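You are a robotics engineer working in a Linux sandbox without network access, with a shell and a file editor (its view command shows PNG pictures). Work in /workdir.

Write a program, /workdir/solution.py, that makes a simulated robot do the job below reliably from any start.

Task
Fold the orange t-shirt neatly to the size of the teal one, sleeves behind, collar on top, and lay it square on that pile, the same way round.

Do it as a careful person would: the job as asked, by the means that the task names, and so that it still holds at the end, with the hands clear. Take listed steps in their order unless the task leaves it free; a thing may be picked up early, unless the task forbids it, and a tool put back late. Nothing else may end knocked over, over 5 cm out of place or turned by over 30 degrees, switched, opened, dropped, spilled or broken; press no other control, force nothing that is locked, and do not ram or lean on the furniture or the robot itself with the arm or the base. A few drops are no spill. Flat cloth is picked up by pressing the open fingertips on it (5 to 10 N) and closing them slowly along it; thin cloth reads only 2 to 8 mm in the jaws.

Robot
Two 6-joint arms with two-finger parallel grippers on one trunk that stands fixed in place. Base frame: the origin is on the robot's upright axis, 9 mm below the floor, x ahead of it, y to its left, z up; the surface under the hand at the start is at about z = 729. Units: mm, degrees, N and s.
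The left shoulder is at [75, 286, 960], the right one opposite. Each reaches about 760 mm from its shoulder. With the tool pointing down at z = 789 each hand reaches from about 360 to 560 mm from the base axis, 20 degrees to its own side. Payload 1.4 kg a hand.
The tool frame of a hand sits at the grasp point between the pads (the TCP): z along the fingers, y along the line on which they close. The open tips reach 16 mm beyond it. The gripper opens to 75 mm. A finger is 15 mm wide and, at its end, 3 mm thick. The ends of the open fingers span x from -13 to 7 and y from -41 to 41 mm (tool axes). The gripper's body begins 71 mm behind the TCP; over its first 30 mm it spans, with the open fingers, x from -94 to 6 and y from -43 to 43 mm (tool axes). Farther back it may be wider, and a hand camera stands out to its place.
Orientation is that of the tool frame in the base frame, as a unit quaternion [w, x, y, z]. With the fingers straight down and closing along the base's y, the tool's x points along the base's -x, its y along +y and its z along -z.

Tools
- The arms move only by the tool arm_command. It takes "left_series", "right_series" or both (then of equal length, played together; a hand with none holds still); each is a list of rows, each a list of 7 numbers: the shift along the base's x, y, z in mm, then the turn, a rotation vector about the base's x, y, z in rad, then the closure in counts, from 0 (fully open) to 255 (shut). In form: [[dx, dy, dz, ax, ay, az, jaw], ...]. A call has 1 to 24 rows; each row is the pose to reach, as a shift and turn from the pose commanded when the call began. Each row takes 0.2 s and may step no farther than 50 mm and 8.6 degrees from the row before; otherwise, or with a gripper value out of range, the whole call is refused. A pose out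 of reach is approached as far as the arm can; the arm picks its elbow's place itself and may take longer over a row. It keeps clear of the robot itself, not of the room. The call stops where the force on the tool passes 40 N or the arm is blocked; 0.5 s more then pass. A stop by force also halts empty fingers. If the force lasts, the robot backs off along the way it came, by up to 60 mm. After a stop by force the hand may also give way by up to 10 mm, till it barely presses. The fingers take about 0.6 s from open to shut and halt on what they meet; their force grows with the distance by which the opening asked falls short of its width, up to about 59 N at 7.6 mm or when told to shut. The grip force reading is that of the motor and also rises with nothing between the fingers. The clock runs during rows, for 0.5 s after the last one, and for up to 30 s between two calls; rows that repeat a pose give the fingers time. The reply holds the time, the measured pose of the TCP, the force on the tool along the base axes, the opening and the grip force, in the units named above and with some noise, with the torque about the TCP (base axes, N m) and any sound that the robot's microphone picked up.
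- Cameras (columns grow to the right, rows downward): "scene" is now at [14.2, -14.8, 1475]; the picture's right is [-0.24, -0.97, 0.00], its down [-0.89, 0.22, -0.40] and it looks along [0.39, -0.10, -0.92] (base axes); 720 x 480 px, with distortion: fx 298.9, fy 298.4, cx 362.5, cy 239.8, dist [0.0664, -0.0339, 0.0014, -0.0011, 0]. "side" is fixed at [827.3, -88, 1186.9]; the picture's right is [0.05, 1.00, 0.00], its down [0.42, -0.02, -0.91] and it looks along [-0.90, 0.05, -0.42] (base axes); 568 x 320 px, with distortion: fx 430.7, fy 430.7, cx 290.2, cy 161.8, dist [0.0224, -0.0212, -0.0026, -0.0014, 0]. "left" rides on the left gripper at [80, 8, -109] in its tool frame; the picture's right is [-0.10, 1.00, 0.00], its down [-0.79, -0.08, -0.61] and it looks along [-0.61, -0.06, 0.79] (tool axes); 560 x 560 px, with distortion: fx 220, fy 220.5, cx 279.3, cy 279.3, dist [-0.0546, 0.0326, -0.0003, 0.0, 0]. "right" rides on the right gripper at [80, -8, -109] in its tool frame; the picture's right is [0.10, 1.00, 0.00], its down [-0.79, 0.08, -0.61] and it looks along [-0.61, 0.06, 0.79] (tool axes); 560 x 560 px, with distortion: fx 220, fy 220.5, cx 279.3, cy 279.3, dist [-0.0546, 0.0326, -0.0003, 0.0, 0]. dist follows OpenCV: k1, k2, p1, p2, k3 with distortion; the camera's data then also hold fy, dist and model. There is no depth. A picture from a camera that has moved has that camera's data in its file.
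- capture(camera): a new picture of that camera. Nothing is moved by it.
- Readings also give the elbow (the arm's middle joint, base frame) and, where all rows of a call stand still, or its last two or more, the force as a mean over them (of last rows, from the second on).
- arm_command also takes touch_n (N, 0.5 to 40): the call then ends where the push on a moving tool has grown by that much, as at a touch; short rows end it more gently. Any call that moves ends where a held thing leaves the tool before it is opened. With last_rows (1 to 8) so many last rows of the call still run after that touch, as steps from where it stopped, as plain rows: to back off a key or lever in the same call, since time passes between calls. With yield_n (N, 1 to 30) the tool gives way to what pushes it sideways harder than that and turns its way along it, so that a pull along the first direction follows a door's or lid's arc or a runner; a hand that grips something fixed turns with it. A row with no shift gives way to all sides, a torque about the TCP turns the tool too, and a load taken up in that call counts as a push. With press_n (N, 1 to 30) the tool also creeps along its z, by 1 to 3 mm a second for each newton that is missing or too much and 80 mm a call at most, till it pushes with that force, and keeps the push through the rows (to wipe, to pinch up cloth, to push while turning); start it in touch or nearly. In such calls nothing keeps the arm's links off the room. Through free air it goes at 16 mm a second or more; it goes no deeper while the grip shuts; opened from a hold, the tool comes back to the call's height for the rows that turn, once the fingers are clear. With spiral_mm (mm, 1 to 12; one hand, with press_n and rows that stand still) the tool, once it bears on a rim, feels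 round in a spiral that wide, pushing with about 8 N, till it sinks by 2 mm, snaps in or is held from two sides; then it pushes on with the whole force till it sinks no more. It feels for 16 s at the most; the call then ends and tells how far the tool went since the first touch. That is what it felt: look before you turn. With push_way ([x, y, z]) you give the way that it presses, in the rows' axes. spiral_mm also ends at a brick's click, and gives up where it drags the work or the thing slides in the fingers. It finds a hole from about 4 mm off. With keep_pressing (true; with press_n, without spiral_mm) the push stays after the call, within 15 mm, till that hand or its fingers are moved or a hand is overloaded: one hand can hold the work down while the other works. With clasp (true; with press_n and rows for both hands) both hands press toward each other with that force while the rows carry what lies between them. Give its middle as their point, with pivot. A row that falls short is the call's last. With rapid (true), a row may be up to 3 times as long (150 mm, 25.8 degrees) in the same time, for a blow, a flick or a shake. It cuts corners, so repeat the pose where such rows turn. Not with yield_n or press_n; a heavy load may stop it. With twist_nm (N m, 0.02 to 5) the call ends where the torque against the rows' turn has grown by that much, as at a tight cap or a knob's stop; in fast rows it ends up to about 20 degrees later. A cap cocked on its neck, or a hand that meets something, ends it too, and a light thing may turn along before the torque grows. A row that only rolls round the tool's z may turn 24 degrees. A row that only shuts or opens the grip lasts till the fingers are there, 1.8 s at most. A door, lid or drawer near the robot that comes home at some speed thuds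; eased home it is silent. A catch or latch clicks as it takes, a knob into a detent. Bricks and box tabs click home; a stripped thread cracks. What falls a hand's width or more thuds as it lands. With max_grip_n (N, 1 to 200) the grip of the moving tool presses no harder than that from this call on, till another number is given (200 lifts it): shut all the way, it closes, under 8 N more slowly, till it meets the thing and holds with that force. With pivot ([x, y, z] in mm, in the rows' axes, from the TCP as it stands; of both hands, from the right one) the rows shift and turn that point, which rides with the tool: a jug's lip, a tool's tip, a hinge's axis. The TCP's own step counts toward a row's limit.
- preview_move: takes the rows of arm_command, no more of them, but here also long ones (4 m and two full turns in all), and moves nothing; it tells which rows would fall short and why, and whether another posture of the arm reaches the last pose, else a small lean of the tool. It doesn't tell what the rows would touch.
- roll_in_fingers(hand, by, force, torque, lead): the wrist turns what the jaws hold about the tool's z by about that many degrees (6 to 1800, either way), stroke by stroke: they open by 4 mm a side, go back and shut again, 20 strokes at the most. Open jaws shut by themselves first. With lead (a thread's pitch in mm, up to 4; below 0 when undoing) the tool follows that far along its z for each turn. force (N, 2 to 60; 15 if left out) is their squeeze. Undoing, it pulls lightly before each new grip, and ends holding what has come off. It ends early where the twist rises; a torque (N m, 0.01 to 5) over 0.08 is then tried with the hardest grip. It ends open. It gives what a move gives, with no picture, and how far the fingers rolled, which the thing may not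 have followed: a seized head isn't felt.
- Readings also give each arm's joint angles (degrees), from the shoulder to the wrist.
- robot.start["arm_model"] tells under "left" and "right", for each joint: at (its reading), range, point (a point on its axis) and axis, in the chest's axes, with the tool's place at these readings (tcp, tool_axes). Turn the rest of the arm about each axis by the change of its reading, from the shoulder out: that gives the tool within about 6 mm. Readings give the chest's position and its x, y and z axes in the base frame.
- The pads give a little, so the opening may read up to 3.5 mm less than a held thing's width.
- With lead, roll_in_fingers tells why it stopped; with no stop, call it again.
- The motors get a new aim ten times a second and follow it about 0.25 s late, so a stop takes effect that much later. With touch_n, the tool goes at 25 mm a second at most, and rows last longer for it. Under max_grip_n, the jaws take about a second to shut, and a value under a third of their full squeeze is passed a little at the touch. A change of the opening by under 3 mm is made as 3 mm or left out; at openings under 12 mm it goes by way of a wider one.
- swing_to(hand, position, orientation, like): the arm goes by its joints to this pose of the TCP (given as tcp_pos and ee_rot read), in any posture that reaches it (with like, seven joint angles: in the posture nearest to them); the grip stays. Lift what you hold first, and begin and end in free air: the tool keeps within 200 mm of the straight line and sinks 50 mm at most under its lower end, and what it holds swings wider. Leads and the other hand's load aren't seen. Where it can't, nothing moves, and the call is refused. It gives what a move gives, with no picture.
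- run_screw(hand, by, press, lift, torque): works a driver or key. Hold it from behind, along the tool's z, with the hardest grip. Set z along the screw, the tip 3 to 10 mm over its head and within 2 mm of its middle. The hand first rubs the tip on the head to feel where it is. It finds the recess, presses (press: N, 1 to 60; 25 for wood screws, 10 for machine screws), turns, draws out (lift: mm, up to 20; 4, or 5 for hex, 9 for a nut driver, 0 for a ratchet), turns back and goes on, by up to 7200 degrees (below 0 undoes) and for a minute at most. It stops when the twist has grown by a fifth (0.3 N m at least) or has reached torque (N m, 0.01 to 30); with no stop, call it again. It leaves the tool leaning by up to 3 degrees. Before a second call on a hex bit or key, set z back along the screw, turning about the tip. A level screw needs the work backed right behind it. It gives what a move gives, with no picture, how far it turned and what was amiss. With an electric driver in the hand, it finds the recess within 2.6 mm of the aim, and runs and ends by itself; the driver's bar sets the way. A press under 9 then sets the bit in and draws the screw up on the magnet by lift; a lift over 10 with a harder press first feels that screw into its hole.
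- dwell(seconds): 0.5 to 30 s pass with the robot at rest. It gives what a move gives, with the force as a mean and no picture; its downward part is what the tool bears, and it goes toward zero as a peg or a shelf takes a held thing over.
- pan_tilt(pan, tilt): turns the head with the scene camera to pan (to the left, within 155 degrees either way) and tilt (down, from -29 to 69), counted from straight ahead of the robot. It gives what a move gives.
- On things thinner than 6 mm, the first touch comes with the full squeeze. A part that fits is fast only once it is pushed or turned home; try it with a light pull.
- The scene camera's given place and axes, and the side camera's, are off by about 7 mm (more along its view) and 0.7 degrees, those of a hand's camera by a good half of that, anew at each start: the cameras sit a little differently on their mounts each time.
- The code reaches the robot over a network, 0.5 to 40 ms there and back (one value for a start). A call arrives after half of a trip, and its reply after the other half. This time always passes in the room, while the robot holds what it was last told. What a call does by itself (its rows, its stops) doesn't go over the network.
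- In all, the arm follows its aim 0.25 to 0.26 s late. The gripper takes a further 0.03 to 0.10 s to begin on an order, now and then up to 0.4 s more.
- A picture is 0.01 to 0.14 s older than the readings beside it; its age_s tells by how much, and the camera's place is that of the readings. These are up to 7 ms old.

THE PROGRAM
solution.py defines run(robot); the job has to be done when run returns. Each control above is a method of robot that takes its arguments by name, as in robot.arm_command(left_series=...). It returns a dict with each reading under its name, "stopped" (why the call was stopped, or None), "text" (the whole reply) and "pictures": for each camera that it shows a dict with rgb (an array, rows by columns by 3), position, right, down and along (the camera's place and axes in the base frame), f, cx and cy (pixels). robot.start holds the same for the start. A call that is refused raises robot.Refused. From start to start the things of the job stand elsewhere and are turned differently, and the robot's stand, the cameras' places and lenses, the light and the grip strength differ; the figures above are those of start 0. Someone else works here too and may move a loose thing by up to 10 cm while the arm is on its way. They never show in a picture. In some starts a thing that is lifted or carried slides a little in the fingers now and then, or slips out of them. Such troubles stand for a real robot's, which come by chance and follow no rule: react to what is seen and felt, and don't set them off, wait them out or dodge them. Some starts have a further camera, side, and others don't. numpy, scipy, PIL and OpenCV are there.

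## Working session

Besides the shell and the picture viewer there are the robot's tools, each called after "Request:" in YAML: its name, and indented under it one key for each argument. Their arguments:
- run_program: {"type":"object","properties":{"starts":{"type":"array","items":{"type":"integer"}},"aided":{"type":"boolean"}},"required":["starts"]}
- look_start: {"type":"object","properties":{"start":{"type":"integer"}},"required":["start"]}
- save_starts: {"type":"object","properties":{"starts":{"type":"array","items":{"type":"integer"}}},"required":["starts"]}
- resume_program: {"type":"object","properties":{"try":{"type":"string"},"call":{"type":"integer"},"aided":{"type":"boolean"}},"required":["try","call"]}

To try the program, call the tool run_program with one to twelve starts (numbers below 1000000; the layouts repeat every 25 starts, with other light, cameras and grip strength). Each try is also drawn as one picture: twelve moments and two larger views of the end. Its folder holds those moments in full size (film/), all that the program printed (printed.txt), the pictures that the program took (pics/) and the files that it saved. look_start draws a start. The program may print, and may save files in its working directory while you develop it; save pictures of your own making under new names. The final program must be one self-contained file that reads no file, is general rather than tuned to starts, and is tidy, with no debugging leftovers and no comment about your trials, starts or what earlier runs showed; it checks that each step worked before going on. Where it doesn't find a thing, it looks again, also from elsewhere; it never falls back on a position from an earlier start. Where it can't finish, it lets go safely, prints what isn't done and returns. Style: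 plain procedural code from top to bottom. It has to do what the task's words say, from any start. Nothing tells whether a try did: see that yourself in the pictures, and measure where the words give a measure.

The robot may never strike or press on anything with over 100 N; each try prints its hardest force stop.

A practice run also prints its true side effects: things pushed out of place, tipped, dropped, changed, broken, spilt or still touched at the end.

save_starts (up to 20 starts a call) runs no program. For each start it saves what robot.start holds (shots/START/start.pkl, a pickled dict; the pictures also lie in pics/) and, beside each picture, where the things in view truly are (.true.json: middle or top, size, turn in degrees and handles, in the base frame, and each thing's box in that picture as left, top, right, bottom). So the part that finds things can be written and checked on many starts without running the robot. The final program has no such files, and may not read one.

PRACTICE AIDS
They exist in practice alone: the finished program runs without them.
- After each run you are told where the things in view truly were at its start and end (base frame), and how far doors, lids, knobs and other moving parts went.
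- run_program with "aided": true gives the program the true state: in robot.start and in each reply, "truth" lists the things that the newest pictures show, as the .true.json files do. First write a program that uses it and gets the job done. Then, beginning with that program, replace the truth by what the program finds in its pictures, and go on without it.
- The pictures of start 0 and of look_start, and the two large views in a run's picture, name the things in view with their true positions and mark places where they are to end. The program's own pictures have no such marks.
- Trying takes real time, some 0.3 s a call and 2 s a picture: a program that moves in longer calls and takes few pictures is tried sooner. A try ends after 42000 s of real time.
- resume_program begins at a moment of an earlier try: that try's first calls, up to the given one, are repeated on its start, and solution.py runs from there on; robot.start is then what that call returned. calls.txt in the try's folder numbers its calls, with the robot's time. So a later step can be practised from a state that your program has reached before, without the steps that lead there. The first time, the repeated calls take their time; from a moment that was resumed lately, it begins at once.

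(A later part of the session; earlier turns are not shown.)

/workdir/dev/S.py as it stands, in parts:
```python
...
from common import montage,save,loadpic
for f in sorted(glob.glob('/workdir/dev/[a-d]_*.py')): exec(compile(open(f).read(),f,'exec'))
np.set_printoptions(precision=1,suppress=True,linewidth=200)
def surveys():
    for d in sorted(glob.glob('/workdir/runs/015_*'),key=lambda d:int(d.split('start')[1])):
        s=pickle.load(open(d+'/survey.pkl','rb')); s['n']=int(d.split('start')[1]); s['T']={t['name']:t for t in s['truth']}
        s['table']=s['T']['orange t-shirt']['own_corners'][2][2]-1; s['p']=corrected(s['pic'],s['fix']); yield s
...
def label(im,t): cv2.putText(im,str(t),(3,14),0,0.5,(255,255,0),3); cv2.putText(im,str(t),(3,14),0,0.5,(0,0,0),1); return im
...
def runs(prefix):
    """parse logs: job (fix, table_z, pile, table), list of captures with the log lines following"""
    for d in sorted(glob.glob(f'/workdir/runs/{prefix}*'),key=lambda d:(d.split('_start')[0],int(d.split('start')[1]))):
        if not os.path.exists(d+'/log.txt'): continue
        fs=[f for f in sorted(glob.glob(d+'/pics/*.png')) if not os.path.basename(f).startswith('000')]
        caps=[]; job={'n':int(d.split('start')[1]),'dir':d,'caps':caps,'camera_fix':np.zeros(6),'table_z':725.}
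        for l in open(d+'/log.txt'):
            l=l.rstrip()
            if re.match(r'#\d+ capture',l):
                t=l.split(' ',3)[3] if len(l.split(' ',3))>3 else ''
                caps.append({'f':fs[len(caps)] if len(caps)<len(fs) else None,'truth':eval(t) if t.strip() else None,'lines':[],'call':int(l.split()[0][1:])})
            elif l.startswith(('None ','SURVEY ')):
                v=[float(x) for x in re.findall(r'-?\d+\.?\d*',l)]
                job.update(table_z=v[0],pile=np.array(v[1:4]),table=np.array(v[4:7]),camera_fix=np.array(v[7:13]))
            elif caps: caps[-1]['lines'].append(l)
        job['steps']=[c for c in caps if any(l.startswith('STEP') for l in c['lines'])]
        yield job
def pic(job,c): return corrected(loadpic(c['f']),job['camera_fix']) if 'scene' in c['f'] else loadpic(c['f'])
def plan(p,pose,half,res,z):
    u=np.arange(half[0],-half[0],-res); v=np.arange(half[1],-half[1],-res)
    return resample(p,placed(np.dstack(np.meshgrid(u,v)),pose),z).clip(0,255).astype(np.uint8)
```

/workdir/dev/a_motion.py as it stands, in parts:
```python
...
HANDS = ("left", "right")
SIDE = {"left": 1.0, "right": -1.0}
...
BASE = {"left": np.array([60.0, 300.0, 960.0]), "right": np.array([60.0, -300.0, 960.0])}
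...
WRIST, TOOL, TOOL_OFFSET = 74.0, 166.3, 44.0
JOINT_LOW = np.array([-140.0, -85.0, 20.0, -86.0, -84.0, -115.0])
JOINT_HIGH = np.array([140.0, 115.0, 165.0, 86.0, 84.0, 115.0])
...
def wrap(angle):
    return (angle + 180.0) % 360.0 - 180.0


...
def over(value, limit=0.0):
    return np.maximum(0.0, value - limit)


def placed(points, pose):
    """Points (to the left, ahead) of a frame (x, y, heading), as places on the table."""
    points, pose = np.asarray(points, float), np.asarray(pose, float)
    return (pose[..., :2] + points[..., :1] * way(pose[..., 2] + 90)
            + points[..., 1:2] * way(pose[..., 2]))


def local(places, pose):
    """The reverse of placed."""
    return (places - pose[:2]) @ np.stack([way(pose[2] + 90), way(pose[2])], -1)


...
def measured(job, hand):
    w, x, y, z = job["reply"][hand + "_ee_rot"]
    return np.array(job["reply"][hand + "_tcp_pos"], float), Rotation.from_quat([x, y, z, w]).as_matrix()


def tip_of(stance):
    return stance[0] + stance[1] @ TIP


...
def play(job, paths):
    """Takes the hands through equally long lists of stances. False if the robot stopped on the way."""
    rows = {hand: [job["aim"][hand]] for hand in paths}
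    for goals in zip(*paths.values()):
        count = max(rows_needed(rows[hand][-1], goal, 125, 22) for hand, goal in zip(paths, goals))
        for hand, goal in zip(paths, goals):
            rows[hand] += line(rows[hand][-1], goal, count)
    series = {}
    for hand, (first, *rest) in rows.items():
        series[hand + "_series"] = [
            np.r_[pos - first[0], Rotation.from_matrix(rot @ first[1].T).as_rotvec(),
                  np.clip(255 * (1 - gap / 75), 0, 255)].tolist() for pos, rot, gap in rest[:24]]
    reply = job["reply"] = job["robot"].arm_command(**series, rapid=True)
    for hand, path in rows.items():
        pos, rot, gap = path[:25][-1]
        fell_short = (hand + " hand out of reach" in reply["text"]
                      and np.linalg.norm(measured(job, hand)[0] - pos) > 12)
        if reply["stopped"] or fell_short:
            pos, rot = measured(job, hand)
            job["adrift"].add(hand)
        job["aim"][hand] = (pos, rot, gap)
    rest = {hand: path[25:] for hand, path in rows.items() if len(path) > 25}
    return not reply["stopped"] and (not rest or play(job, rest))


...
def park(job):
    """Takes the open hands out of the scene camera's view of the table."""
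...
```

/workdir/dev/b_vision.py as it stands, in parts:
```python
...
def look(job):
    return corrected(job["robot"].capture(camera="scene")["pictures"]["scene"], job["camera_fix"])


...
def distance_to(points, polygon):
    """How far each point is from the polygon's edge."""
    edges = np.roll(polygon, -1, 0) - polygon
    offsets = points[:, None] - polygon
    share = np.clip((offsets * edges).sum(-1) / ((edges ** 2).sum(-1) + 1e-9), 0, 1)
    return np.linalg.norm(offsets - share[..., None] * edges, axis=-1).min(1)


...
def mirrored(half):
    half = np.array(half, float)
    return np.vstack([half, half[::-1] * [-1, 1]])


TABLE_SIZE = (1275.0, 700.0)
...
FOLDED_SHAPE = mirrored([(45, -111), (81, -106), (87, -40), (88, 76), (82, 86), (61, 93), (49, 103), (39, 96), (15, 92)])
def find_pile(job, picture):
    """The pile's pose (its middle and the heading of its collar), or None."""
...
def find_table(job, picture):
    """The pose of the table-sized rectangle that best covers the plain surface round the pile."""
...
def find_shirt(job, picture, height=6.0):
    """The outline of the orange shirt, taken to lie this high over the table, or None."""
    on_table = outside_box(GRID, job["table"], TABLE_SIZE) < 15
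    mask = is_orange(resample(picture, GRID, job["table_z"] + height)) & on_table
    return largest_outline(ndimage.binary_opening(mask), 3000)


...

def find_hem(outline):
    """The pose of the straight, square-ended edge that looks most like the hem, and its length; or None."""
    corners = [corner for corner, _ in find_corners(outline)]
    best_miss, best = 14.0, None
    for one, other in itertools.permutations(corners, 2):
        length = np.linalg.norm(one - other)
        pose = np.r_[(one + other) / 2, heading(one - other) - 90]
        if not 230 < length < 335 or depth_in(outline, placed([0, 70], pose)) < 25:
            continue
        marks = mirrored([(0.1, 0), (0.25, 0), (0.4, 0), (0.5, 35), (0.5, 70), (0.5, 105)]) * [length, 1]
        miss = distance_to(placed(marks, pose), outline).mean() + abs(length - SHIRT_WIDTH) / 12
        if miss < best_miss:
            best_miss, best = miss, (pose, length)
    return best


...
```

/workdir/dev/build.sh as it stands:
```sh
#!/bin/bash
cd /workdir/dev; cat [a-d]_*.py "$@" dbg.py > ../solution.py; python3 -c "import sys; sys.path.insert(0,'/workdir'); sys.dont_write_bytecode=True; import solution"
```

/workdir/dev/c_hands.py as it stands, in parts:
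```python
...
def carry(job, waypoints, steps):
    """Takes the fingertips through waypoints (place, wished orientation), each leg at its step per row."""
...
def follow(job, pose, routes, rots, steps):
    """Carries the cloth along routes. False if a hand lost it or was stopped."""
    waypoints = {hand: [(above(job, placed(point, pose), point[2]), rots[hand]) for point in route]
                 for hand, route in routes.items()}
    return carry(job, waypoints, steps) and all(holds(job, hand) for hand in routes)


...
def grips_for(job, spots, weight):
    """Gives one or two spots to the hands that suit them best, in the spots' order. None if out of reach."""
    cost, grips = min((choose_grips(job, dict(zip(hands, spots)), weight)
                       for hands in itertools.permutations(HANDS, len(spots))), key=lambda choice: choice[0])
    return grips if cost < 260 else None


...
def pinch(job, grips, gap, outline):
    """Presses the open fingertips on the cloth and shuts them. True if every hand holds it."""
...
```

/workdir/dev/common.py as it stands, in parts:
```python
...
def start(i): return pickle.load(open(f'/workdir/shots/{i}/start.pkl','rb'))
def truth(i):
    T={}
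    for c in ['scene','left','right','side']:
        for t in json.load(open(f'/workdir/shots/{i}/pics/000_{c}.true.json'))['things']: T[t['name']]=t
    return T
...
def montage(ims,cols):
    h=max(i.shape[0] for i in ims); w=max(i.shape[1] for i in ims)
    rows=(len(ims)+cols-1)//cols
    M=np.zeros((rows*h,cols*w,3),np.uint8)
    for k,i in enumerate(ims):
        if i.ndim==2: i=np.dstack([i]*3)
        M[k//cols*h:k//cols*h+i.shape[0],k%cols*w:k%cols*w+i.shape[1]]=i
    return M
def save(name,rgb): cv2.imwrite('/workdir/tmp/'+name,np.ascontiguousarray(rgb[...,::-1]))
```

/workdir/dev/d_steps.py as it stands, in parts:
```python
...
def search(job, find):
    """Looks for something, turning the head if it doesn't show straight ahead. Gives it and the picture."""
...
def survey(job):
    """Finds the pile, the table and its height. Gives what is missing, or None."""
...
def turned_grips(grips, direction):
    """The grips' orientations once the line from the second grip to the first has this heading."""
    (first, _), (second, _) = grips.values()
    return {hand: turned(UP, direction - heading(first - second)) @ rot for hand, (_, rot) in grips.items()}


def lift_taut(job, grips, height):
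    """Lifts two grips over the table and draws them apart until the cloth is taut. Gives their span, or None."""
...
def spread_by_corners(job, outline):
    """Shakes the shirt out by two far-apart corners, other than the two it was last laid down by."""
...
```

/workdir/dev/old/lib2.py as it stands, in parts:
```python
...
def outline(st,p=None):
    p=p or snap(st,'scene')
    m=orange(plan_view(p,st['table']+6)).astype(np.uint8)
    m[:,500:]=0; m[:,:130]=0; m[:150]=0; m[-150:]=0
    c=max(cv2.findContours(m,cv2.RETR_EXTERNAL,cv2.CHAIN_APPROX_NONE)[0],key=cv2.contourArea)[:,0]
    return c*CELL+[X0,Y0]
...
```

View /workdir/tmp/m.png

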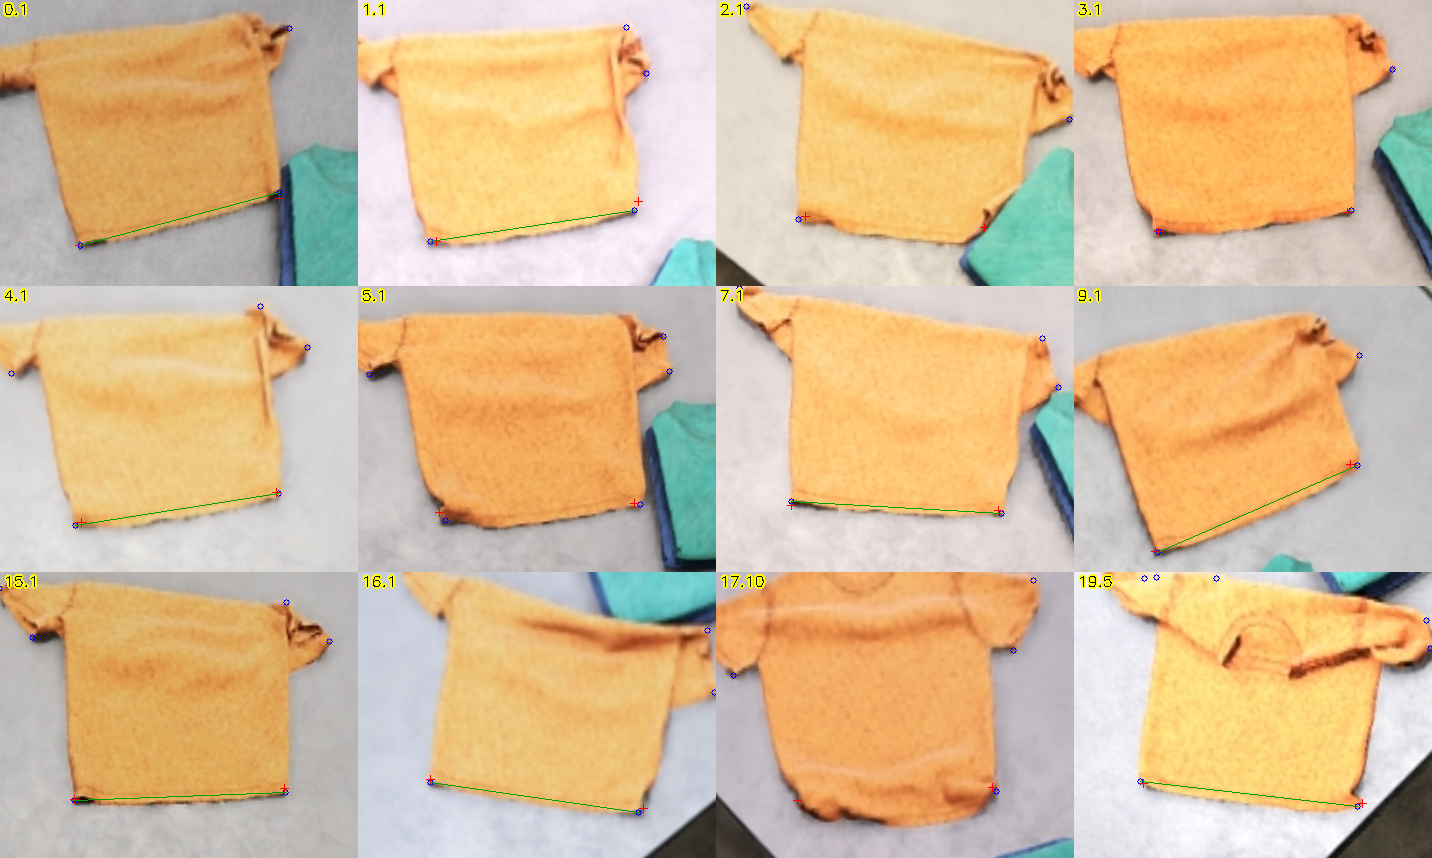

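```bash
cd /workdir/dev && cat > edit.py <<'E'
import re,glob
def replace_def(name,new):
    """replace a top-level function in whichever part holds it"""
    for f in sorted(glob.glob('/workdir/dev/[a-d]_*.py')):
        s=open(f).read(); m=re.search(r'^def %s\(.*?(?=^\S|\Z)'%name,s,re.S|re.M)
        if m:
            new=new.strip('\n'); tail='\n\n\n' if m.end()<len(s) else '\n'
            open(f,'w').write(s[:m.start()]+(new+tail if new else '')+s[m.end():]); return
    raise KeyError(name)
def sub(old,new):
    hits=[f for f in sorted(glob.glob('/workdir/dev/[a-d]_*.py')) for _ in range(open(f).read().count(old))]
    assert len(hits)==1,(len(hits),old)
    s=open(hits[0]).read(); open(hits[0],'w').write(s.replace(old,new))
E
python3 - <<'E'
from edit import *
replace_def('find_hem','''
HEM_MARKS = mirrored([(20, 0), (60, 0), (100, 0), (149, 55), (149, 90), (149, 125), (149, 160)])


def find_hem(outline):
    """The pose of the hem's middle and its left and right corner, if the shirt's lower part lies open; or None."""
    polygon = cv2.approxPolyDP(outline.astype(np.float32), 1.5, True)[:, 0]

    def misses(guess):
        shear, narrowing = guess[3:]
        marks = HEM_MARKS @ [[1 - narrowing, shear], [0, 1]] - [0, 170]
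        return np.r_[distance_to(placed(marks, guess), polygon), 25 * shear, 120 * narrowing]

    fits = [least_squares(misses, np.r_[outline.mean(0), angle, 0, 0], loss="soft_l1", f_scale=7, max_nfev=30,
                          x_scale=[1, 1, 0.4, 0.01, 0.01]) for angle in range(0, 360, 30)]
    best = min(fits, key=lambda fit: fit.cost)
    pose = np.r_[placed([0, -170], best.x), wrap(best.x[2])]
    corners = [outline[np.argmax(local(outline, pose) @ [side, -1])] for side in (1, -1)]
    return (pose, np.array(corners), best.cost)
''')
E
cat > v4.py <<'E'
from S import *
R=[]
for j in runs('016'):
    for k,c in enumerate(j['steps']):
        p=pic(j,c); o=find_shirt(j,p); T=c['truth']; hem=np.array(T[0][:2])[:,:2]
        pose,co,cost=find_hem(o); e=min(np.linalg.norm(co-hem,axis=1).max(),np.linalg.norm(co[::-1]-hem,axis=1).max())
        R.append((cost,'%d.%d:%.0f/%.0f'%(j['n'],k,cost,e),e))
R.sort(); print(' '.join(r[1] for r in R if (r[0]>60 or r[2]>25) and r[0]<1000), sum(r[0]<=60 for r in R))
E
python3 v4.py
```

```text
9.3:25/27 0.12:46/30 0.11:60/31 5.5:63/19 0.5:64/21 1.12:66/15 3.1:68/9 19.10:68/29 16.9:68/9 9.2:69/15 19.8:70/19 16.3:72/18 4.8:77/18 17.7:87/305 19.11:90/288 5.1:94/13 7.1:95/6 16.5:101/11 9.10:101/16 17.5:102/317 0.10:106/30 5.12:111/16 5.10:112/15 0.9:113/32 5.9:115/280 1.11:120/16 17.10:120/26 17.6:121/317 16.12:129/7 2.2:130/307 2.1:132/307 5.7:161/13 17.8:167/256 5.8:181/15 4.4:182/12 9.1:186/11 19.2:216/40 1.7:256/147 9.8:257/453 4.12:259/387 9.7:260/23 17.11:262/153 16.6:279/331 17.12:281/241 15.6:286/39 2.3:289/436 5.2:296/113 3.3:297/121 7.4:299/80 17.9:319/416 3.2:325/447 1.6:344/459 15.5:347/18 3.7:347/128 3.6:350/86 9.12:363/279 19.1:387/125 15.10:389/440 7.5:408/150 17.3:434/109 17.4:452/247 17.2:455/103 15.9:463/403 15.8:469/153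 2.0:478/124 17.0:480/126 9.0:508/128 2.6:509/392 5.0:518/92 15.11:521/36 2.7:524/92 19.4:533/197 3.0:533/93 7.0:535/93 17.1:539/149 15.0:543/88 1.0:544/85 0.0:545/103 16.0:546/87 4.0:561/88 1.4:579/433 19.0:581/128 1.5:605/431 15.12:606/246 15.7:615/14 57
```

```bash
cd /workdir/dev && python3 - <<'E'
from edit import *
replace_def('find_hem','''
def find_hem(outline):
    """The pose of the hem's middle and its left and right corner, if the shirt's lower part lies open; or None."""
    polygon = cv2.approxPolyDP(outline.astype(np.float32), 1.5, True)[:, 0]

    def misses(guess):
        shear, narrowing = guess[3:]
        marks = HEM_MARKS @ [[1 - narrowing, shear], [0, 1]] - [0, 170]
        u, v = (local(outline[::8], guess) + [0, 170]).T
        jutting = np.minimum(over(np.maximum(abs(u) - 155, shear * u - v - 8)), over(170, v))
        return np.r_[distance_to(placed(marks, guess), polygon), 25 * shear, 120 * narrowing, jutting / 3]

    fits = [least_squares(misses, np.r_[placed([0, shift], np.r_[outline.mean(0), angle]), angle, 0, 0],
                          loss="soft_l1", f_scale=7, max_nfev=30, x_scale=[1, 1, 0.4, 0.01, 0.01])
            for angle in range(0, 360, 30) for shift in (-40, 10)]
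    best = min(fits, key=lambda fit: fit.cost)
    pose = np.r_[placed([0, -170], best.x), wrap(best.x[2])]
    corners = [outline[np.argmax(local(outline, pose) @ [side, -1])] for side in (1, -1)]
    return (pose, np.array(corners), best.cost)
''')
E
time python3 v4.py
```

```text
9.3:25/27 0.12:47/30 0.11:60/31 9.11:61/16 0.5:64/21 5.5:66/19 16.9:70/9 5.4:70/12 1.12:71/15 16.3:72/18 19.10:73/29 19.8:76/19 9.2:78/15 3.1:87/9 17.7:87/305 4.8:101/18 17.5:102/317 19.11:102/288 5.1:104/13 0.10:110/30 9.10:110/16 7.1:113/6 5.10:115/15 16.5:116/11 0.9:117/32 17.6:121/317 17.10:122/26 5.9:124/280 1.11:126/16 16.12:132/7 5.12:135/16 2.1:155/230 2.2:171/228 5.7:173/13 17.8:179/256 4.4:182/12 5.8:186/15 9.1:210/11 19.2:224/40 9.8:258/453 4.12:259/387 9.7:260/23 2.3:291/436 1.7:296/452 7.4:299/80 15.6:309/39 17.12:312/409 17.9:320/416 5.2:323/428 3.3:326/447 3.2:329/447 1.6:335/459 3.7:348/128 16.6:350/439 3.6:350/86 9.12:368/279 15.5:370/18 17.11:373/415 19.1:387/125 15.10:389/440 7.5:408/150 17.3:430/154 17.4:452/247 17.2:462/147 15.9:473/403 2.0:478/124 9.0:482/88 15.8:483/410 17.1:490/126 17.0:492/124 2.6:500/73 19.0:506/95 19.4:509/300 3.0:512/94 15.0:520/87 15.11:521/36 5.0:521/92 7.0:522/93 2.7:526/129 0.0:528/91 16.0:530/112 1.0:546/85 4.0:550/89 15.12:579/453 1.4:579/433 1.5:607/431 15.7:621/14 55
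real	1m8.359s
user	1m5.902s
sys	0m2.946s
```

```bash
cd /workdir/dev && python3 - <<'E'
from edit import *
sub("    return (pose, np.array(corners), best.cost)","    return (pose, np.array(corners)) if best.cost < 220 else None")
E
cat > x_fling.py <<'E'

PROFILES={
'A':[(300,483),(300,462),(300,440),(260,406),(220,372),(180,338),(140,304),(100,270),(90,228),(80,185),(70,142),(60,100),(45,65),(30,35),(15,18),(0,12)],
'B':[(100,480),(167,475),(233,465),(300,440),(300,360),(230,260),(150,170),(70,80),(25,25),(0,12)],
'C':[(0,480),(100,475),(200,465),(300,440),(300,360),(230,260),(150,170),(70,80),(25,25),(0,12)],
'D':[(0,480),(100,475),(200,465),(300,430),(240,325),(170,225),(100,125),(40,35),(0,12)],
'E':[(60,480),(180,470),(300,440),(300,350),(230,250),(150,160),(70,75),(25,25),(0,12)],
'F':[(0,480),(100,475),(200,440),(300,370),(290,270),(210,175),(120,90),(40,25),(0,12)],
'G':[(0,480),(100,475),(200,475),(300,470),(300,440),(270,340),(200,240),(130,140),(60,55),(20,18),(0,12)],
'H':[(-50,480),(33,475),(117,465),(200,440),(200,350),(160,240),(100,135),(50,50),(20,18),(0,12)]}

def run(robot):
    import time
    t0=time.time()
    job = {"robot": robot, "reply": robot.start, "adrift": set(), "camera_fix": np.zeros(6), "head": None,
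           "table_z": 729.0, "laid_by": [], "bite": 12.0}
    job["aim"] = {hand: (*measured(job, hand), 75) for hand in HANDS}
    park(job)
    print(survey(job), job["table_z"], job["pile"], job["table"], job["camera_fix"])
    print('real',time.time()-t0)
    rng=np.random.default_rng(int(job['table_z']*1000))
    for _ in range(5):
        outline, picture = search(job, find_shirt); print('STEP')
        hem=find_hem(outline)
        if not hem:
            spread_by_corners(job, outline); continue
        pose,corners=hem
        spots=[(c+placed([-s*(job['bite']+6),job['bite']],[0,0,pose[2]]),pose[2]) for c,s in zip(corners,(1,-1))]
        grips=grips_for(job,spots,1.0)
        if grips and pinch(job,grips,28,outline): break
        job['bite']+=5
    else: return
    span=lift_taut(job,grips,500)
    print('real',time.time()-t0)
    for k,name in enumerate(rng.permutation(list(PROFILES))):
        pose=np.array([[350,60,0],[370,-40,30]][k%2],float)
        rots=turned_grips({h:grips[h] for h in HANDS},pose[2]+90)
        P=PROFILES[name]
        R=lambda P:{h:[(SIDE[h]*span/2,v,z) for v,z in P] for h in HANDS}
        if k: carry(job,{h:[(tip_of(job['aim'][h])+[80,0,420],job['aim'][h][1])] for h in HANDS},[70])
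        follow(job,pose,R(P[:1]*4),rots,[40]*4)
        ok=follow(job,pose,R(P[1:]),rots,[125]*(len(P)-1))
        look(job); print('STEP',name,pose)
        if not ok: break
    print('real',time.time()-t0)
E
./build.sh x_fling.py
```

```text
(no output)
```

Request:
run_program:
  starts: [0,3,7,12,18,21,22,23]
  aided: true

```text
start 0: the program ran to its end; ended at 154 s after 95 calls; force stops 0; side effects: guest tee is still touched; picture: runs/017_start0/film.png
truly, at the start (base frame, mm): orange t-shirt middle [343.0, -12.0, 759.0], its own corners (two of the hem, then the upper outer ends) [[311.0, -31.0, 731.0], [359.0, -30.0, 731.0], [416.0, -67.0, 730.0], [294.0, 70.0, 730.0]], the middle of its top edge [391.0, 31.0, 730.0], 20% lying open; folded teal t-shirt middle [385.0, -482.0, 760.0], turned -90.0 degrees; folded blue t-shirt middle [383.0, -479.0, 739.0], turned -93.0 degrees
truly, at the end (base frame, mm): orange t-shirt middle [530.0, 41.0, 740.0], its own corners (two of the hem, then the upper outer ends) [[304.0, 89.0, 730.0], [441.0, -167.0, 741.0], [745.0, -58.0, 730.0], [504.0, 235.0, 732.0]], the middle of its top edge [518.0, 2.0, 731.0], 62% lying open; folded blue t-shirt middle [381.0, -485.0, 739.0], turned -95.0 degrees; folded teal t-shirt middle [383.0, -486.0, 760.0], turned -92.0 degrees

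start 3: the program ran to its end; ended at 153 s after 98 calls; force stops 0; side effects: guest tee is still touched; picture: runs/017_start3/film.png
truly, at the start (base frame, mm): orange t-shirt middle [358.0, -102.0, 753.0], its own corners (two of the hem, then the upper outer ends) [[323.0, -113.0, 724.0], [369.0, -123.0, 724.0], [417.0, -171.0, 724.0], [329.0, -11.0, 724.0]], the middle of its top edge [415.0, -70.0, 724.0], 21% lying open; folded teal t-shirt middle [417.0, -384.0, 754.0], turned -63.0 degrees; folded blue t-shirt middle [413.0, -386.0, 733.0], turned -66.0 degrees
truly, at the end (base frame, mm): orange t-shirt middle [537.0, 56.0, 733.0], its own corners (two of the hem, then the upper outer ends) [[317.0, 102.0, 724.0], [437.0, -159.0, 724.0], [749.0, -47.0, 724.0], [554.0, 294.0, 727.0]], the middle of its top edge [558.0, 75.0, 724.0], 70% lying open; folded blue t-shirt middle [413.0, -386.0, 733.0], turned -66.0 degrees; folded teal t-shirt middle [417.0, -384.0, 754.0], turned -63.0 degrees

start 7: the program ran to its end; ended at 153 s after 95 calls; force stops 0; side effects: guest tee is still touched; picture: runs/017_start7/film.png
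truly, at the start (base frame, mm): orange t-shirt middle [420.0, 0.0, 752.0], its own corners (two of the hem, then the upper outer ends) [[386.0, -14.0, 724.0], [433.0, -20.0, 724.0], [484.0, -64.0, 723.0], [384.0, 89.0, 723.0]], the middle of its top edge [474.0, 36.0, 724.0], 21% lying open; folded teal t-shirt middle [418.0, -330.0, 754.0], turned -67.0 degrees; folded blue t-shirt middle [414.0, -331.0, 732.0], turned -69.0 degrees
truly, at the end (base frame, mm): orange t-shirt middle [508.0, 36.0, 737.0], its own corners (two of the hem, then the upper outer ends) [[294.0, 75.0, 726.0], [436.0, -146.0, 723.0], [642.0, -103.0, 728.0], [478.0, 187.0, 749.0]], the middle of its top edge [437.0, -3.0, 726.0], 51% lying open; folded blue t-shirt middle [414.0, -331.0, 732.0], turned -69.0 degrees; folded teal t-shirt middle [418.0, -330.0, 754.0], turned -67.0 degrees

start 12: the program ran to its end; ended at 98 s after 70 calls; force stops 1, the hardest at 51 N; side effects: guest tee is still touched; picture: runs/017_start12/film.png
truly, at the start (base frame, mm): orange t-shirt middle [381.0, 243.0, 750.0], its own corners (two of the hem, then the upper outer ends) [[348.0, 226.0, 722.0], [395.0, 223.0, 722.0], [450.0, 182.0, 721.0], [339.0, 329.0, 721.0]], the middle of its top edge [433.0, 282.0, 722.0], 20% lying open; folded teal t-shirt middle [473.0, -75.0, 751.0], turned -112.0 degrees; folded blue t-shirt middle [472.0, -69.0, 730.0], turned -115.0 degrees
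truly, at the end (base frame, mm): orange t-shirt middle [574.0, 64.0, 738.0], its own corners (two of the hem, then the upper outer ends) [[384.0, 213.0, 762.0], [397.0, -78.0, 763.0], [716.0, -123.0, 723.0], [669.0, 250.0, 728.0]], the middle of its top edge [630.0, 80.0, 722.0], 72% lying open; folded teal t-shirt middle [473.0, -75.0, 751.0], turned -112.0 degrees; folded blue t-shirt middle [472.0, -69.0, 730.0], turned -115.0 degrees

start 18: the program ran to its end; ended at 108 s after 76 calls; force stops 1, the hardest at 72 N; side effects: guest tee is still touched; picture: runs/017_start18/film.png
truly, at the start (base frame, mm): orange t-shirt middle [439.0, 54.0, 744.0], its own corners (two of the hem, then the upper outer ends) [[402.0, 52.0, 716.0], [444.0, 30.0, 716.0], [477.0, -29.0, 715.0], [435.0, 150.0, 715.0]], the middle of its top edge [502.0, 69.0, 716.0], 21% lying open; folded teal t-shirt middle [450.0, -296.0, 745.0], turned -120.0 degrees; folded blue t-shirt middle [449.0, -287.0, 724.0], turned -123.0 degrees
truly, at the end (base frame, mm): orange t-shirt middle [476.0, -37.0, 759.0], its own corners (two of the hem, then the upper outer ends) [[452.0, 122.0, 722.0], [506.0, -32.0, 931.0], [553.0, -102.0, 715.0], [405.0, 53.0, 715.0]], the middle of its top edge [361.0, -156.0, 716.0], 33% lying open; folded teal t-shirt middle [448.0, -298.0, 745.0], turned -117.0 degrees; folded blue t-shirt middle [447.0, -291.0, 724.0], turned -119.0 degrees

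start 21: the program ran to its end; ended at 103 s after 75 calls; force stops 1, the hardest at 72 N; side effects: guest tee is still touched; picture: runs/017_start21/film.png
truly, at the start (base frame, mm): orange t-shirt middle [434.0, 268.0, 740.0], its own corners (two of the hem, then the upper outer ends) [[398.0, 275.0, 712.0], [433.0, 244.0, 712.0], [451.0, 179.0, 711.0], [453.0, 362.0, 711.0]], the middle of its top edge [499.0, 268.0, 712.0], 21% lying open; folded teal t-shirt middle [458.0, -170.0, 741.0], turned -94.0 degrees; folded blue t-shirt middle [457.0, -169.0, 720.0], turned -96.0 degrees
truly, at the end (base frame, mm): orange t-shirt middle [518.0, 72.0, 726.0], its own corners (two of the hem, then the upper outer ends) [[333.0, 110.0, 741.0], [485.0, -143.0, 757.0], [684.0, -47.0, 721.0], [540.0, 273.0, 711.0]], the middle of its top edge [472.0, 79.0, 712.0], 54% lying open; folded teal t-shirt middle [459.0, -169.0, 741.0], turned -90.0 degrees; folded blue t-shirt middle [457.0, -172.0, 720.0], turned -97.0 degrees

start 22: the program ran to its end; ended at 148 s after 97 calls; force stops 0; side effects: guest tee is still touched; picture: runs/017_start22/film.png
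truly, at the start (base frame, mm): orange t-shirt middle [414.0, -101.0, 751.0], its own corners (two of the hem, then the upper outer ends) [[377.0, -99.0, 722.0], [416.0, -125.0, 722.0], [442.0, -188.0, 722.0], [420.0, -6.0, 722.0]], the middle of its top edge [478.0, -93.0, 722.0], 21% lying open; folded teal t-shirt middle [489.0, -416.0, 752.0], turned -63.0 degrees; folded blue t-shirt middle [486.0, -417.0, 731.0], turned -65.0 degrees
truly, at the end (base frame, mm): orange t-shirt middle [546.0, 60.0, 727.0], its own corners (two of the hem, then the upper outer ends) [[288.0, 100.0, 729.0], [436.0, -180.0, 731.0], [713.0, -47.0, 722.0], [534.0, 319.0, 726.0]], the middle of its top edge [669.0, 122.0, 722.0], 89% lying open; folded blue t-shirt middle [486.0, -417.0, 731.0], turned -65.0 degrees; folded teal t-shirt middle [489.0, -416.0, 752.0], turned -63.0 degrees

start 23: the program ran to its end; ended at 214 s after 125 calls; force stops 0; side effects: guest tee is still touched; picture: runs/017_start23/film.png
truly, at the start (base frame, mm): orange t-shirt middle [519.0, -94.0, 760.0], its own corners (two of the hem, then the upper outer ends) [[483.0, -98.0, 731.0], [526.0, -118.0, 731.0], [562.0, -175.0, 731.0], [511.0, 1.0, 731.0]], the middle of its top edge [582.0, -76.0, 731.0], 21% lying open; folded teal t-shirt middle [464.0, -458.0, 761.0], turned -110.0 degrees; folded blue t-shirt middle [462.0, -451.0, 740.0], turned -113.0 degrees
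truly, at the end (base frame, mm): orange t-shirt middle [520.0, 41.0, 742.0], its own corners (two of the hem, then the upper outer ends) [[315.0, 77.0, 731.0], [438.0, -168.0, 741.0], [681.0, -66.0, 734.0], [528.0, 235.0, 731.0]], the middle of its top edge [471.0, 17.0, 735.0], 58% lying open; folded blue t-shirt middle [462.0, -451.0, 740.0], turned -113.0 degrees; folded teal t-shirt middle [464.0, -458.0, 761.0], turned -110.0 degrees
```

```bash
cd /workdir/dev; grep -h "real" ../runs/017_start0/log.txt; grep '!!' ../runs/017_*/log.txt | cut -c9-290 | grep -i stopped; cat > v5.py <<'E'
from S import *
D={}
for j in runs(sys.argv[1]):
    for c in j['steps']:
        l=[l for l in c['lines'] if l.startswith('STEP')][0]
        if len(l)<6: continue
        name=l.split()[1]; pose=np.array([float(x) for x in re.findall(r'-?\d+\.?\d*',l[l.index('['):])])[:3]; T=c['truth']
        im=plan(pic(j,c),np.r_[placed([0,230],pose),pose[2]],(270,250),2.9,j['table_z']+6)
        D.setdefault(name,[]).append(label(im,'%s %d h%d n%d'%(name,j['n'],pose[2],local(np.array(T[1][:2]),pose)[1])))
n=min(6,max(map(len,D.values()))); z=np.zeros((1,1,3),np.uint8)
save('m.png',montage([(D[k]+[z]*n)[i] for i in range(n) for k in sorted(D)],len(D)))
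E
python3 v5.py 017
```

```text
real 27.935041427612305
real 575.7932229042053
real 1078.223882675171
017_start12/log.txt:#69 t98.4 arm_c n12 | l [385 196 769] F[ 0  0 -1] w2.5 | r [399 -73 784] F[-3 -1  2] w2.0 !! stopped in row 12 (right hand): the force on the tool passed its limit at 51 N (the readings are from after the stop); the commanded pose is now the measured one
017_start18/log.txt:#75 t108.5 arm_c n12 | l [483 130 743] F[ 6 -2  1] w2.3 | r [503 -34 976] F[-3  0 -3] w2.5 !! left hand out of reach, approached as far as the arm can: row 8 (row 8: joint 4 at its end (1 is at the shoulder); short by 67.0 mm and 8.0 degrees) stopped in row 9 (l
017_start21/log.txt:#74 t103.0 arm_c n12 | l [347  96 763] F[ 1 -1 -2] w3.1 | r [ 494 -130  782] F[-4 -1  1] w2.1 !! stopped in row 12 (right hand): the force on the tool passed its limit at 72 N (the readings are from after the stop); the commanded pose is now the measured one
```

View /workdir/tmp/m.png

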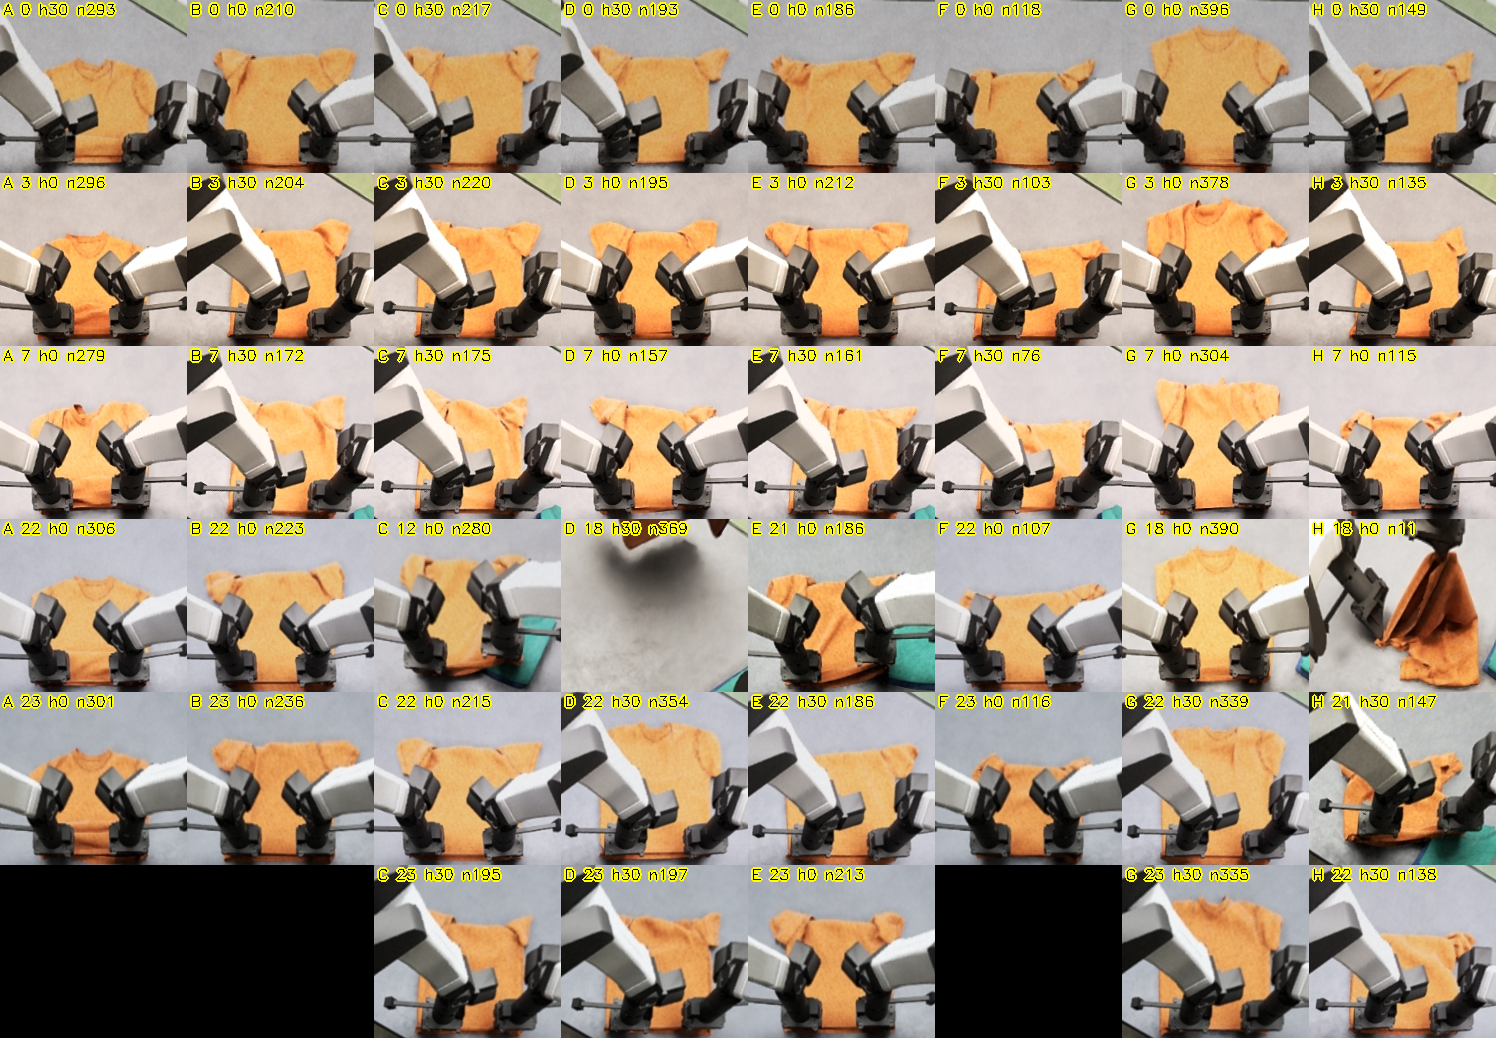

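```bash
cd /workdir/dev
grep -n -A12 "STEP G" ../runs/017_start18/log.txt | cut -c1-330; grep pinch ../runs/017_start18/log.txt
cat > lay.py <<'E'
from S import *
from common import start
L={}
for s in surveys():
    j={'table_z':s['table']}; j['pile']=find_pile(j,s['p']); j['table']=find_table(j,s['p']); L[s['n']]=j
for j in list(runs('016'))+list(runs('017')): L[j['n']]={k:j[k] for k in('table_z','pile','table')}
for n in range(25):
    if n not in L:
        p=start(n)['pictures']['scene']; p={k:np.array(v) if isinstance(v,list) else v for k,v in p.items()}; j={'table_z':721.}; j['pile']=find_pile(j,p)
        if j['pile'] is None:
            from common import truth
            t=truth(n).get('folded teal t-shirt'); print(n,t and (t['middle'],t.get('turn',t.get('yaw')),list(t)))
            if not t: continue
            j['pile']=np.r_[t['middle'][:2],[v for k,v in t.items() if 'turn' in k or 'yaw' in k][0]+90]
        j['table']=find_table(j,p); L[n]=j
pickle.dump(L,open('layouts.pkl','wb'))
E
python3 lay.py; cat >> S.py <<'E'
def box(pose,size): return placed(np.array([[1,1],[1,-1],[-1,-1],[-1,1]])*np.array(size)/2,pose)
def draw_layout(j,n,polys=(),res=5):
    im=np.full((int(1000/res),int(1500/res),3),255,np.uint8); px=lambda P:np.round(np.stack([750-np.asarray(P)[...,1],950-np.asarray(P)[...,0]],-1)/res).astype(np.int32)
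    cv2.fillPoly(im,[px(box(j['table'],TABLE_SIZE))],(215,215,215)); cv2.fillPoly(im,[px(placed(FOLDED_SHAPE,j['pile']))],(40,190,180))
    cv2.polylines(im,[px(box([-50,0,0],(840,400)))],True,(0,0,0))
    for h in HANDS: cv2.circle(im,px(BASE[h][:2]).tolist(),int(620/res),(140,140,255))
    for P,c in polys: cv2.polylines(im,[px(P)],True,c,1,cv2.LINE_AA)
    return label(im,n)
E
python3 -c "
from S import *
L=pickle.load(open('layouts.pkl','rb'))
save('m.png',montage([draw_layout(L[n],n) for n in sorted(L)],5))"
```

```text
83:STEP G [350.  60.   0.]
84-#69 t96.8 arm_c n7 | l [ 419  190 1147] F[-4  2 -7] w2.7 | r [ 420  -68 1152] F[-4 -3 -7] w2.5
85-#70 t99.0 arm_c n8 | l [ 300   72 1200] F[-1  1 -3] w2.5 | r [ 426 -148 1192] F[-2  0 -3] w2.5
86-#71 t101.1 arm_c n11 | l [ 547  218 1162] F[-2 -1 -2] w2.5 | r [ 688   -2 1126] F[-3 -1 -2] w2.5 !! left hand out of reach, approached as far as the arm can: row 6 (row 6: the arm can't take that pose from this posture; short by 19.0 mm and 1.0 degrees)
87-#72 capture scene ([[556.0, 232.0, 1136.0], [693.0, 18.0, 1084.0], [747.0, 24.0, 797.0], [628.0, 284.0, 854.0]], [661.0, 195.0, 755.0], 0.27, 1163.0)
88-STEP D [370. -40.  30.]
89-#73 t102.1 arm_c n7 | l [ 556  217 1207] F[ 7 -1  6] w2.5 | r [ 685   -4 1150] F[-1  1  0] w2.5 !! right hand out of reach, approached as far as the arm can: row 1 (row 1: the arm is stretched; short by 62.0 mm and 0.0 degrees)
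90-#74 t106.0 arm_c n16 | l [255 145 882] F[ 1 -8 15] w2.5 | r [ 284  -40 1152] F[ 2 12 -9] w2.5
91-#75 t108.5 arm_c n12 | l [483 130 743] F[ 6 -2  1] w2.3 | r [503 -34 976] F[-3  0 -3] w2.5 !! left hand out of reach, approached as far as the arm can: row 8 (row 8: joint 4 at its end (1 is at the shoulder); short by 67.0 mm and 8.0 degrees) stopped in row 9 (left hand): the force on the tool passed its limit at 72 N (the re
92-#76 capture scene ([[452.0, 122.0, 722.0], [506.0, -32.0, 931.0], [553.0, -102.0, 715.0], [405.0, 53.0, 715.0]], [361.0, -156.0, 716.0], 0.33, 965.0)
93-STEP H [350.  60.   0.]
94-real 669.56622838974
<< pinch l [428. 152.] yaw-30 lean0 r [472. -38.] yaw0 lean0 True
<< pinch l [407.  67.] yaw-85 lean5 r [ 433. -157.] yaw-265 lean5 TrueTraceback (most recent call last):
  File "/workdir/dev/lay.py", line 12, in <module>
    t=truth(n).get('folded teal t-shirt'); print(n,t and (t['middle'],t.get('turn',t.get('yaw')),list(t)))
                                                          ~^^^^^^^^^^
KeyError: 'middle'
Traceback (most recent call last):
  File "<string>", line 3, in <module>
    L=pickle.load(open('layouts.pkl','rb'))
                  ~~~~^^^^^^^^^^^^^^^^^^^^
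FileNotFoundError: [Errno 2] No such file or directory: 'layouts.pkl'
```

View /workdir/tmp/m.png

```text
The path /workdir/tmp/m.png does not exist. Please provide a valid path.
```

```bash
cd /workdir/dev && ls ../runs/017_start18; tail -12 ../runs/017_start18/calls.txt | cut -c1-400; grep "^#71" ../runs/017_start18/log.txt; python3 -c "
from common import *
print(truth(6)['folded teal t-shirt'])"; grep -h '!!' ../runs/01[2-7]_*/log.txt | sed 's/.*!!//; s/[0-9.]\+/N/g' | sort | uniq -c | sort -rn | cut -c1-300
```

```text
calls.txt
film
film.png
log.txt
pics
printed.txt
solution.py
65 89.2 s arm_command
66 91.4 s arm_command
67 94.8 s arm_command
68 94.8 s capture
69 96.8 s arm_command
70 99.0 s arm_command
71 101.1 s arm_command
72 101.1 s capture
73 102.1 s arm_command
74 106.0 s arm_command
75 108.5 s arm_command
76 108.5 s capture
#71 t101.1 arm_c n11 | l [ 547  218 1162] F[-2 -1 -2] w2.5 | r [ 688   -2 1126] F[-3 -1 -2] w2.5 !! left hand out of reach, approached as far as the arm can: row 6 (row 6: the arm can't take that pose from this posture; short by 19.0 mm and 1.0 degrees)
{'name': 'folded teal t-shirt', 'centre': [365.0, -252.0, 752.0], 'size': [189.0, 229.0, 21.0], 'yaw': -120.0, 'tilt': 0, 'foot_top_z': [742.0, 763.0], 'box': [58, 148, 194, 234]}
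      8  right hand out of reach, approached as far as the arm can: row N (row N: joint N at its end (N is at the shoulder); short by N mm and N degrees)
      3  left hand out of reach, approached as far as the arm can: row N (row N: the arm would meet the robot's body; short by N mm and N degrees)
      2  stopped in row N (right hand): the force on the tool passed its limit at N N (the readings are from after the stop); the commanded pose is now the measured one
      2  right hand out of reach, approached as far as the arm can: row N (row N: the arm is stretched; short by N mm and N degrees)
      2  left hand out of reach, approached as far as the arm can: row N (row N: the arm can't take that pose from this posture; short by N mm and N degrees)
      2  left hand out of reach, approached as far as the arm can: row N (row N: joint N at its end (N is at the shoulder); short by N mm and N degrees)
      1  stopped in row N (left hand): the held thing left the tool; the commanded pose is now the measured one
      1  right hand out of reach, approached as far as the arm can: row N (row N: the arm can't take that pose from this posture; short by N mm and N degrees)
      1  left hand out of reach, approached as far as the arm can: row N (row N: joint N at its end (N is at the shoulder); short by N mm and N degrees) stopped in row N (left hand): the force on the tool passed its limit at N N (the readings are from after the stop); the commanded pose is now the m
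```

```bash
cd /workdir/dev && python3 - <<'E'
from edit import *
sub('''    for hand, path in rows.items():
        pos, rot, gap = path[:25][-1]
        fell_short = (hand + " hand out of reach" in reply["text"]
                      and np.linalg.norm(measured(job, hand)[0] - pos) > 12)
        if reply["stopped"] or fell_short:
            pos, rot = measured(job, hand)
            job["adrift"].add(hand)
        job["aim"][hand] = (pos, rot, gap)
    rest = {hand: path[25:] for hand, path in rows.items() if len(path) > 25}
    return not reply["stopped"] and (not rest or play(job, rest))
''','''    job["aim"].update({hand: path[:25][-1] for hand, path in rows.items()})
    miss = max(np.linalg.norm(measured(job, hand)[0] - job["aim"][hand][0]) for hand in rows)
    if reply["stopped"] or ("out of reach" in reply["text"] and miss > 40):
        job["aim"].update({hand: (*measured(job, hand), job["aim"][hand][2]) for hand in rows})
        job["adrift"].update(rows)
        return False
    rest = {hand: path[25:] for hand, path in rows.items() if len(path) > 25}
    return not rest or play(job, rest)
''')
sub("JOINT_LOW = np.array([-140.0, -85.0, 20.0,","JOINT_LOW = np.array([-140.0, -85.0, 28.0,")
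E
sed -i "s/; print(n,t and .*//; s/t\['middle'\]\[:2\],.*+90/t['centre'][:2],t['yaw']+90/" lay.py; python3 lay.py; python3 -c "
from S import *
L=pickle.load(open('layouts.pkl','rb'))
save('m.png',montage([draw_layout(L[n],n) for n in sorted(L)],5))"
```

```text
(no output)
```

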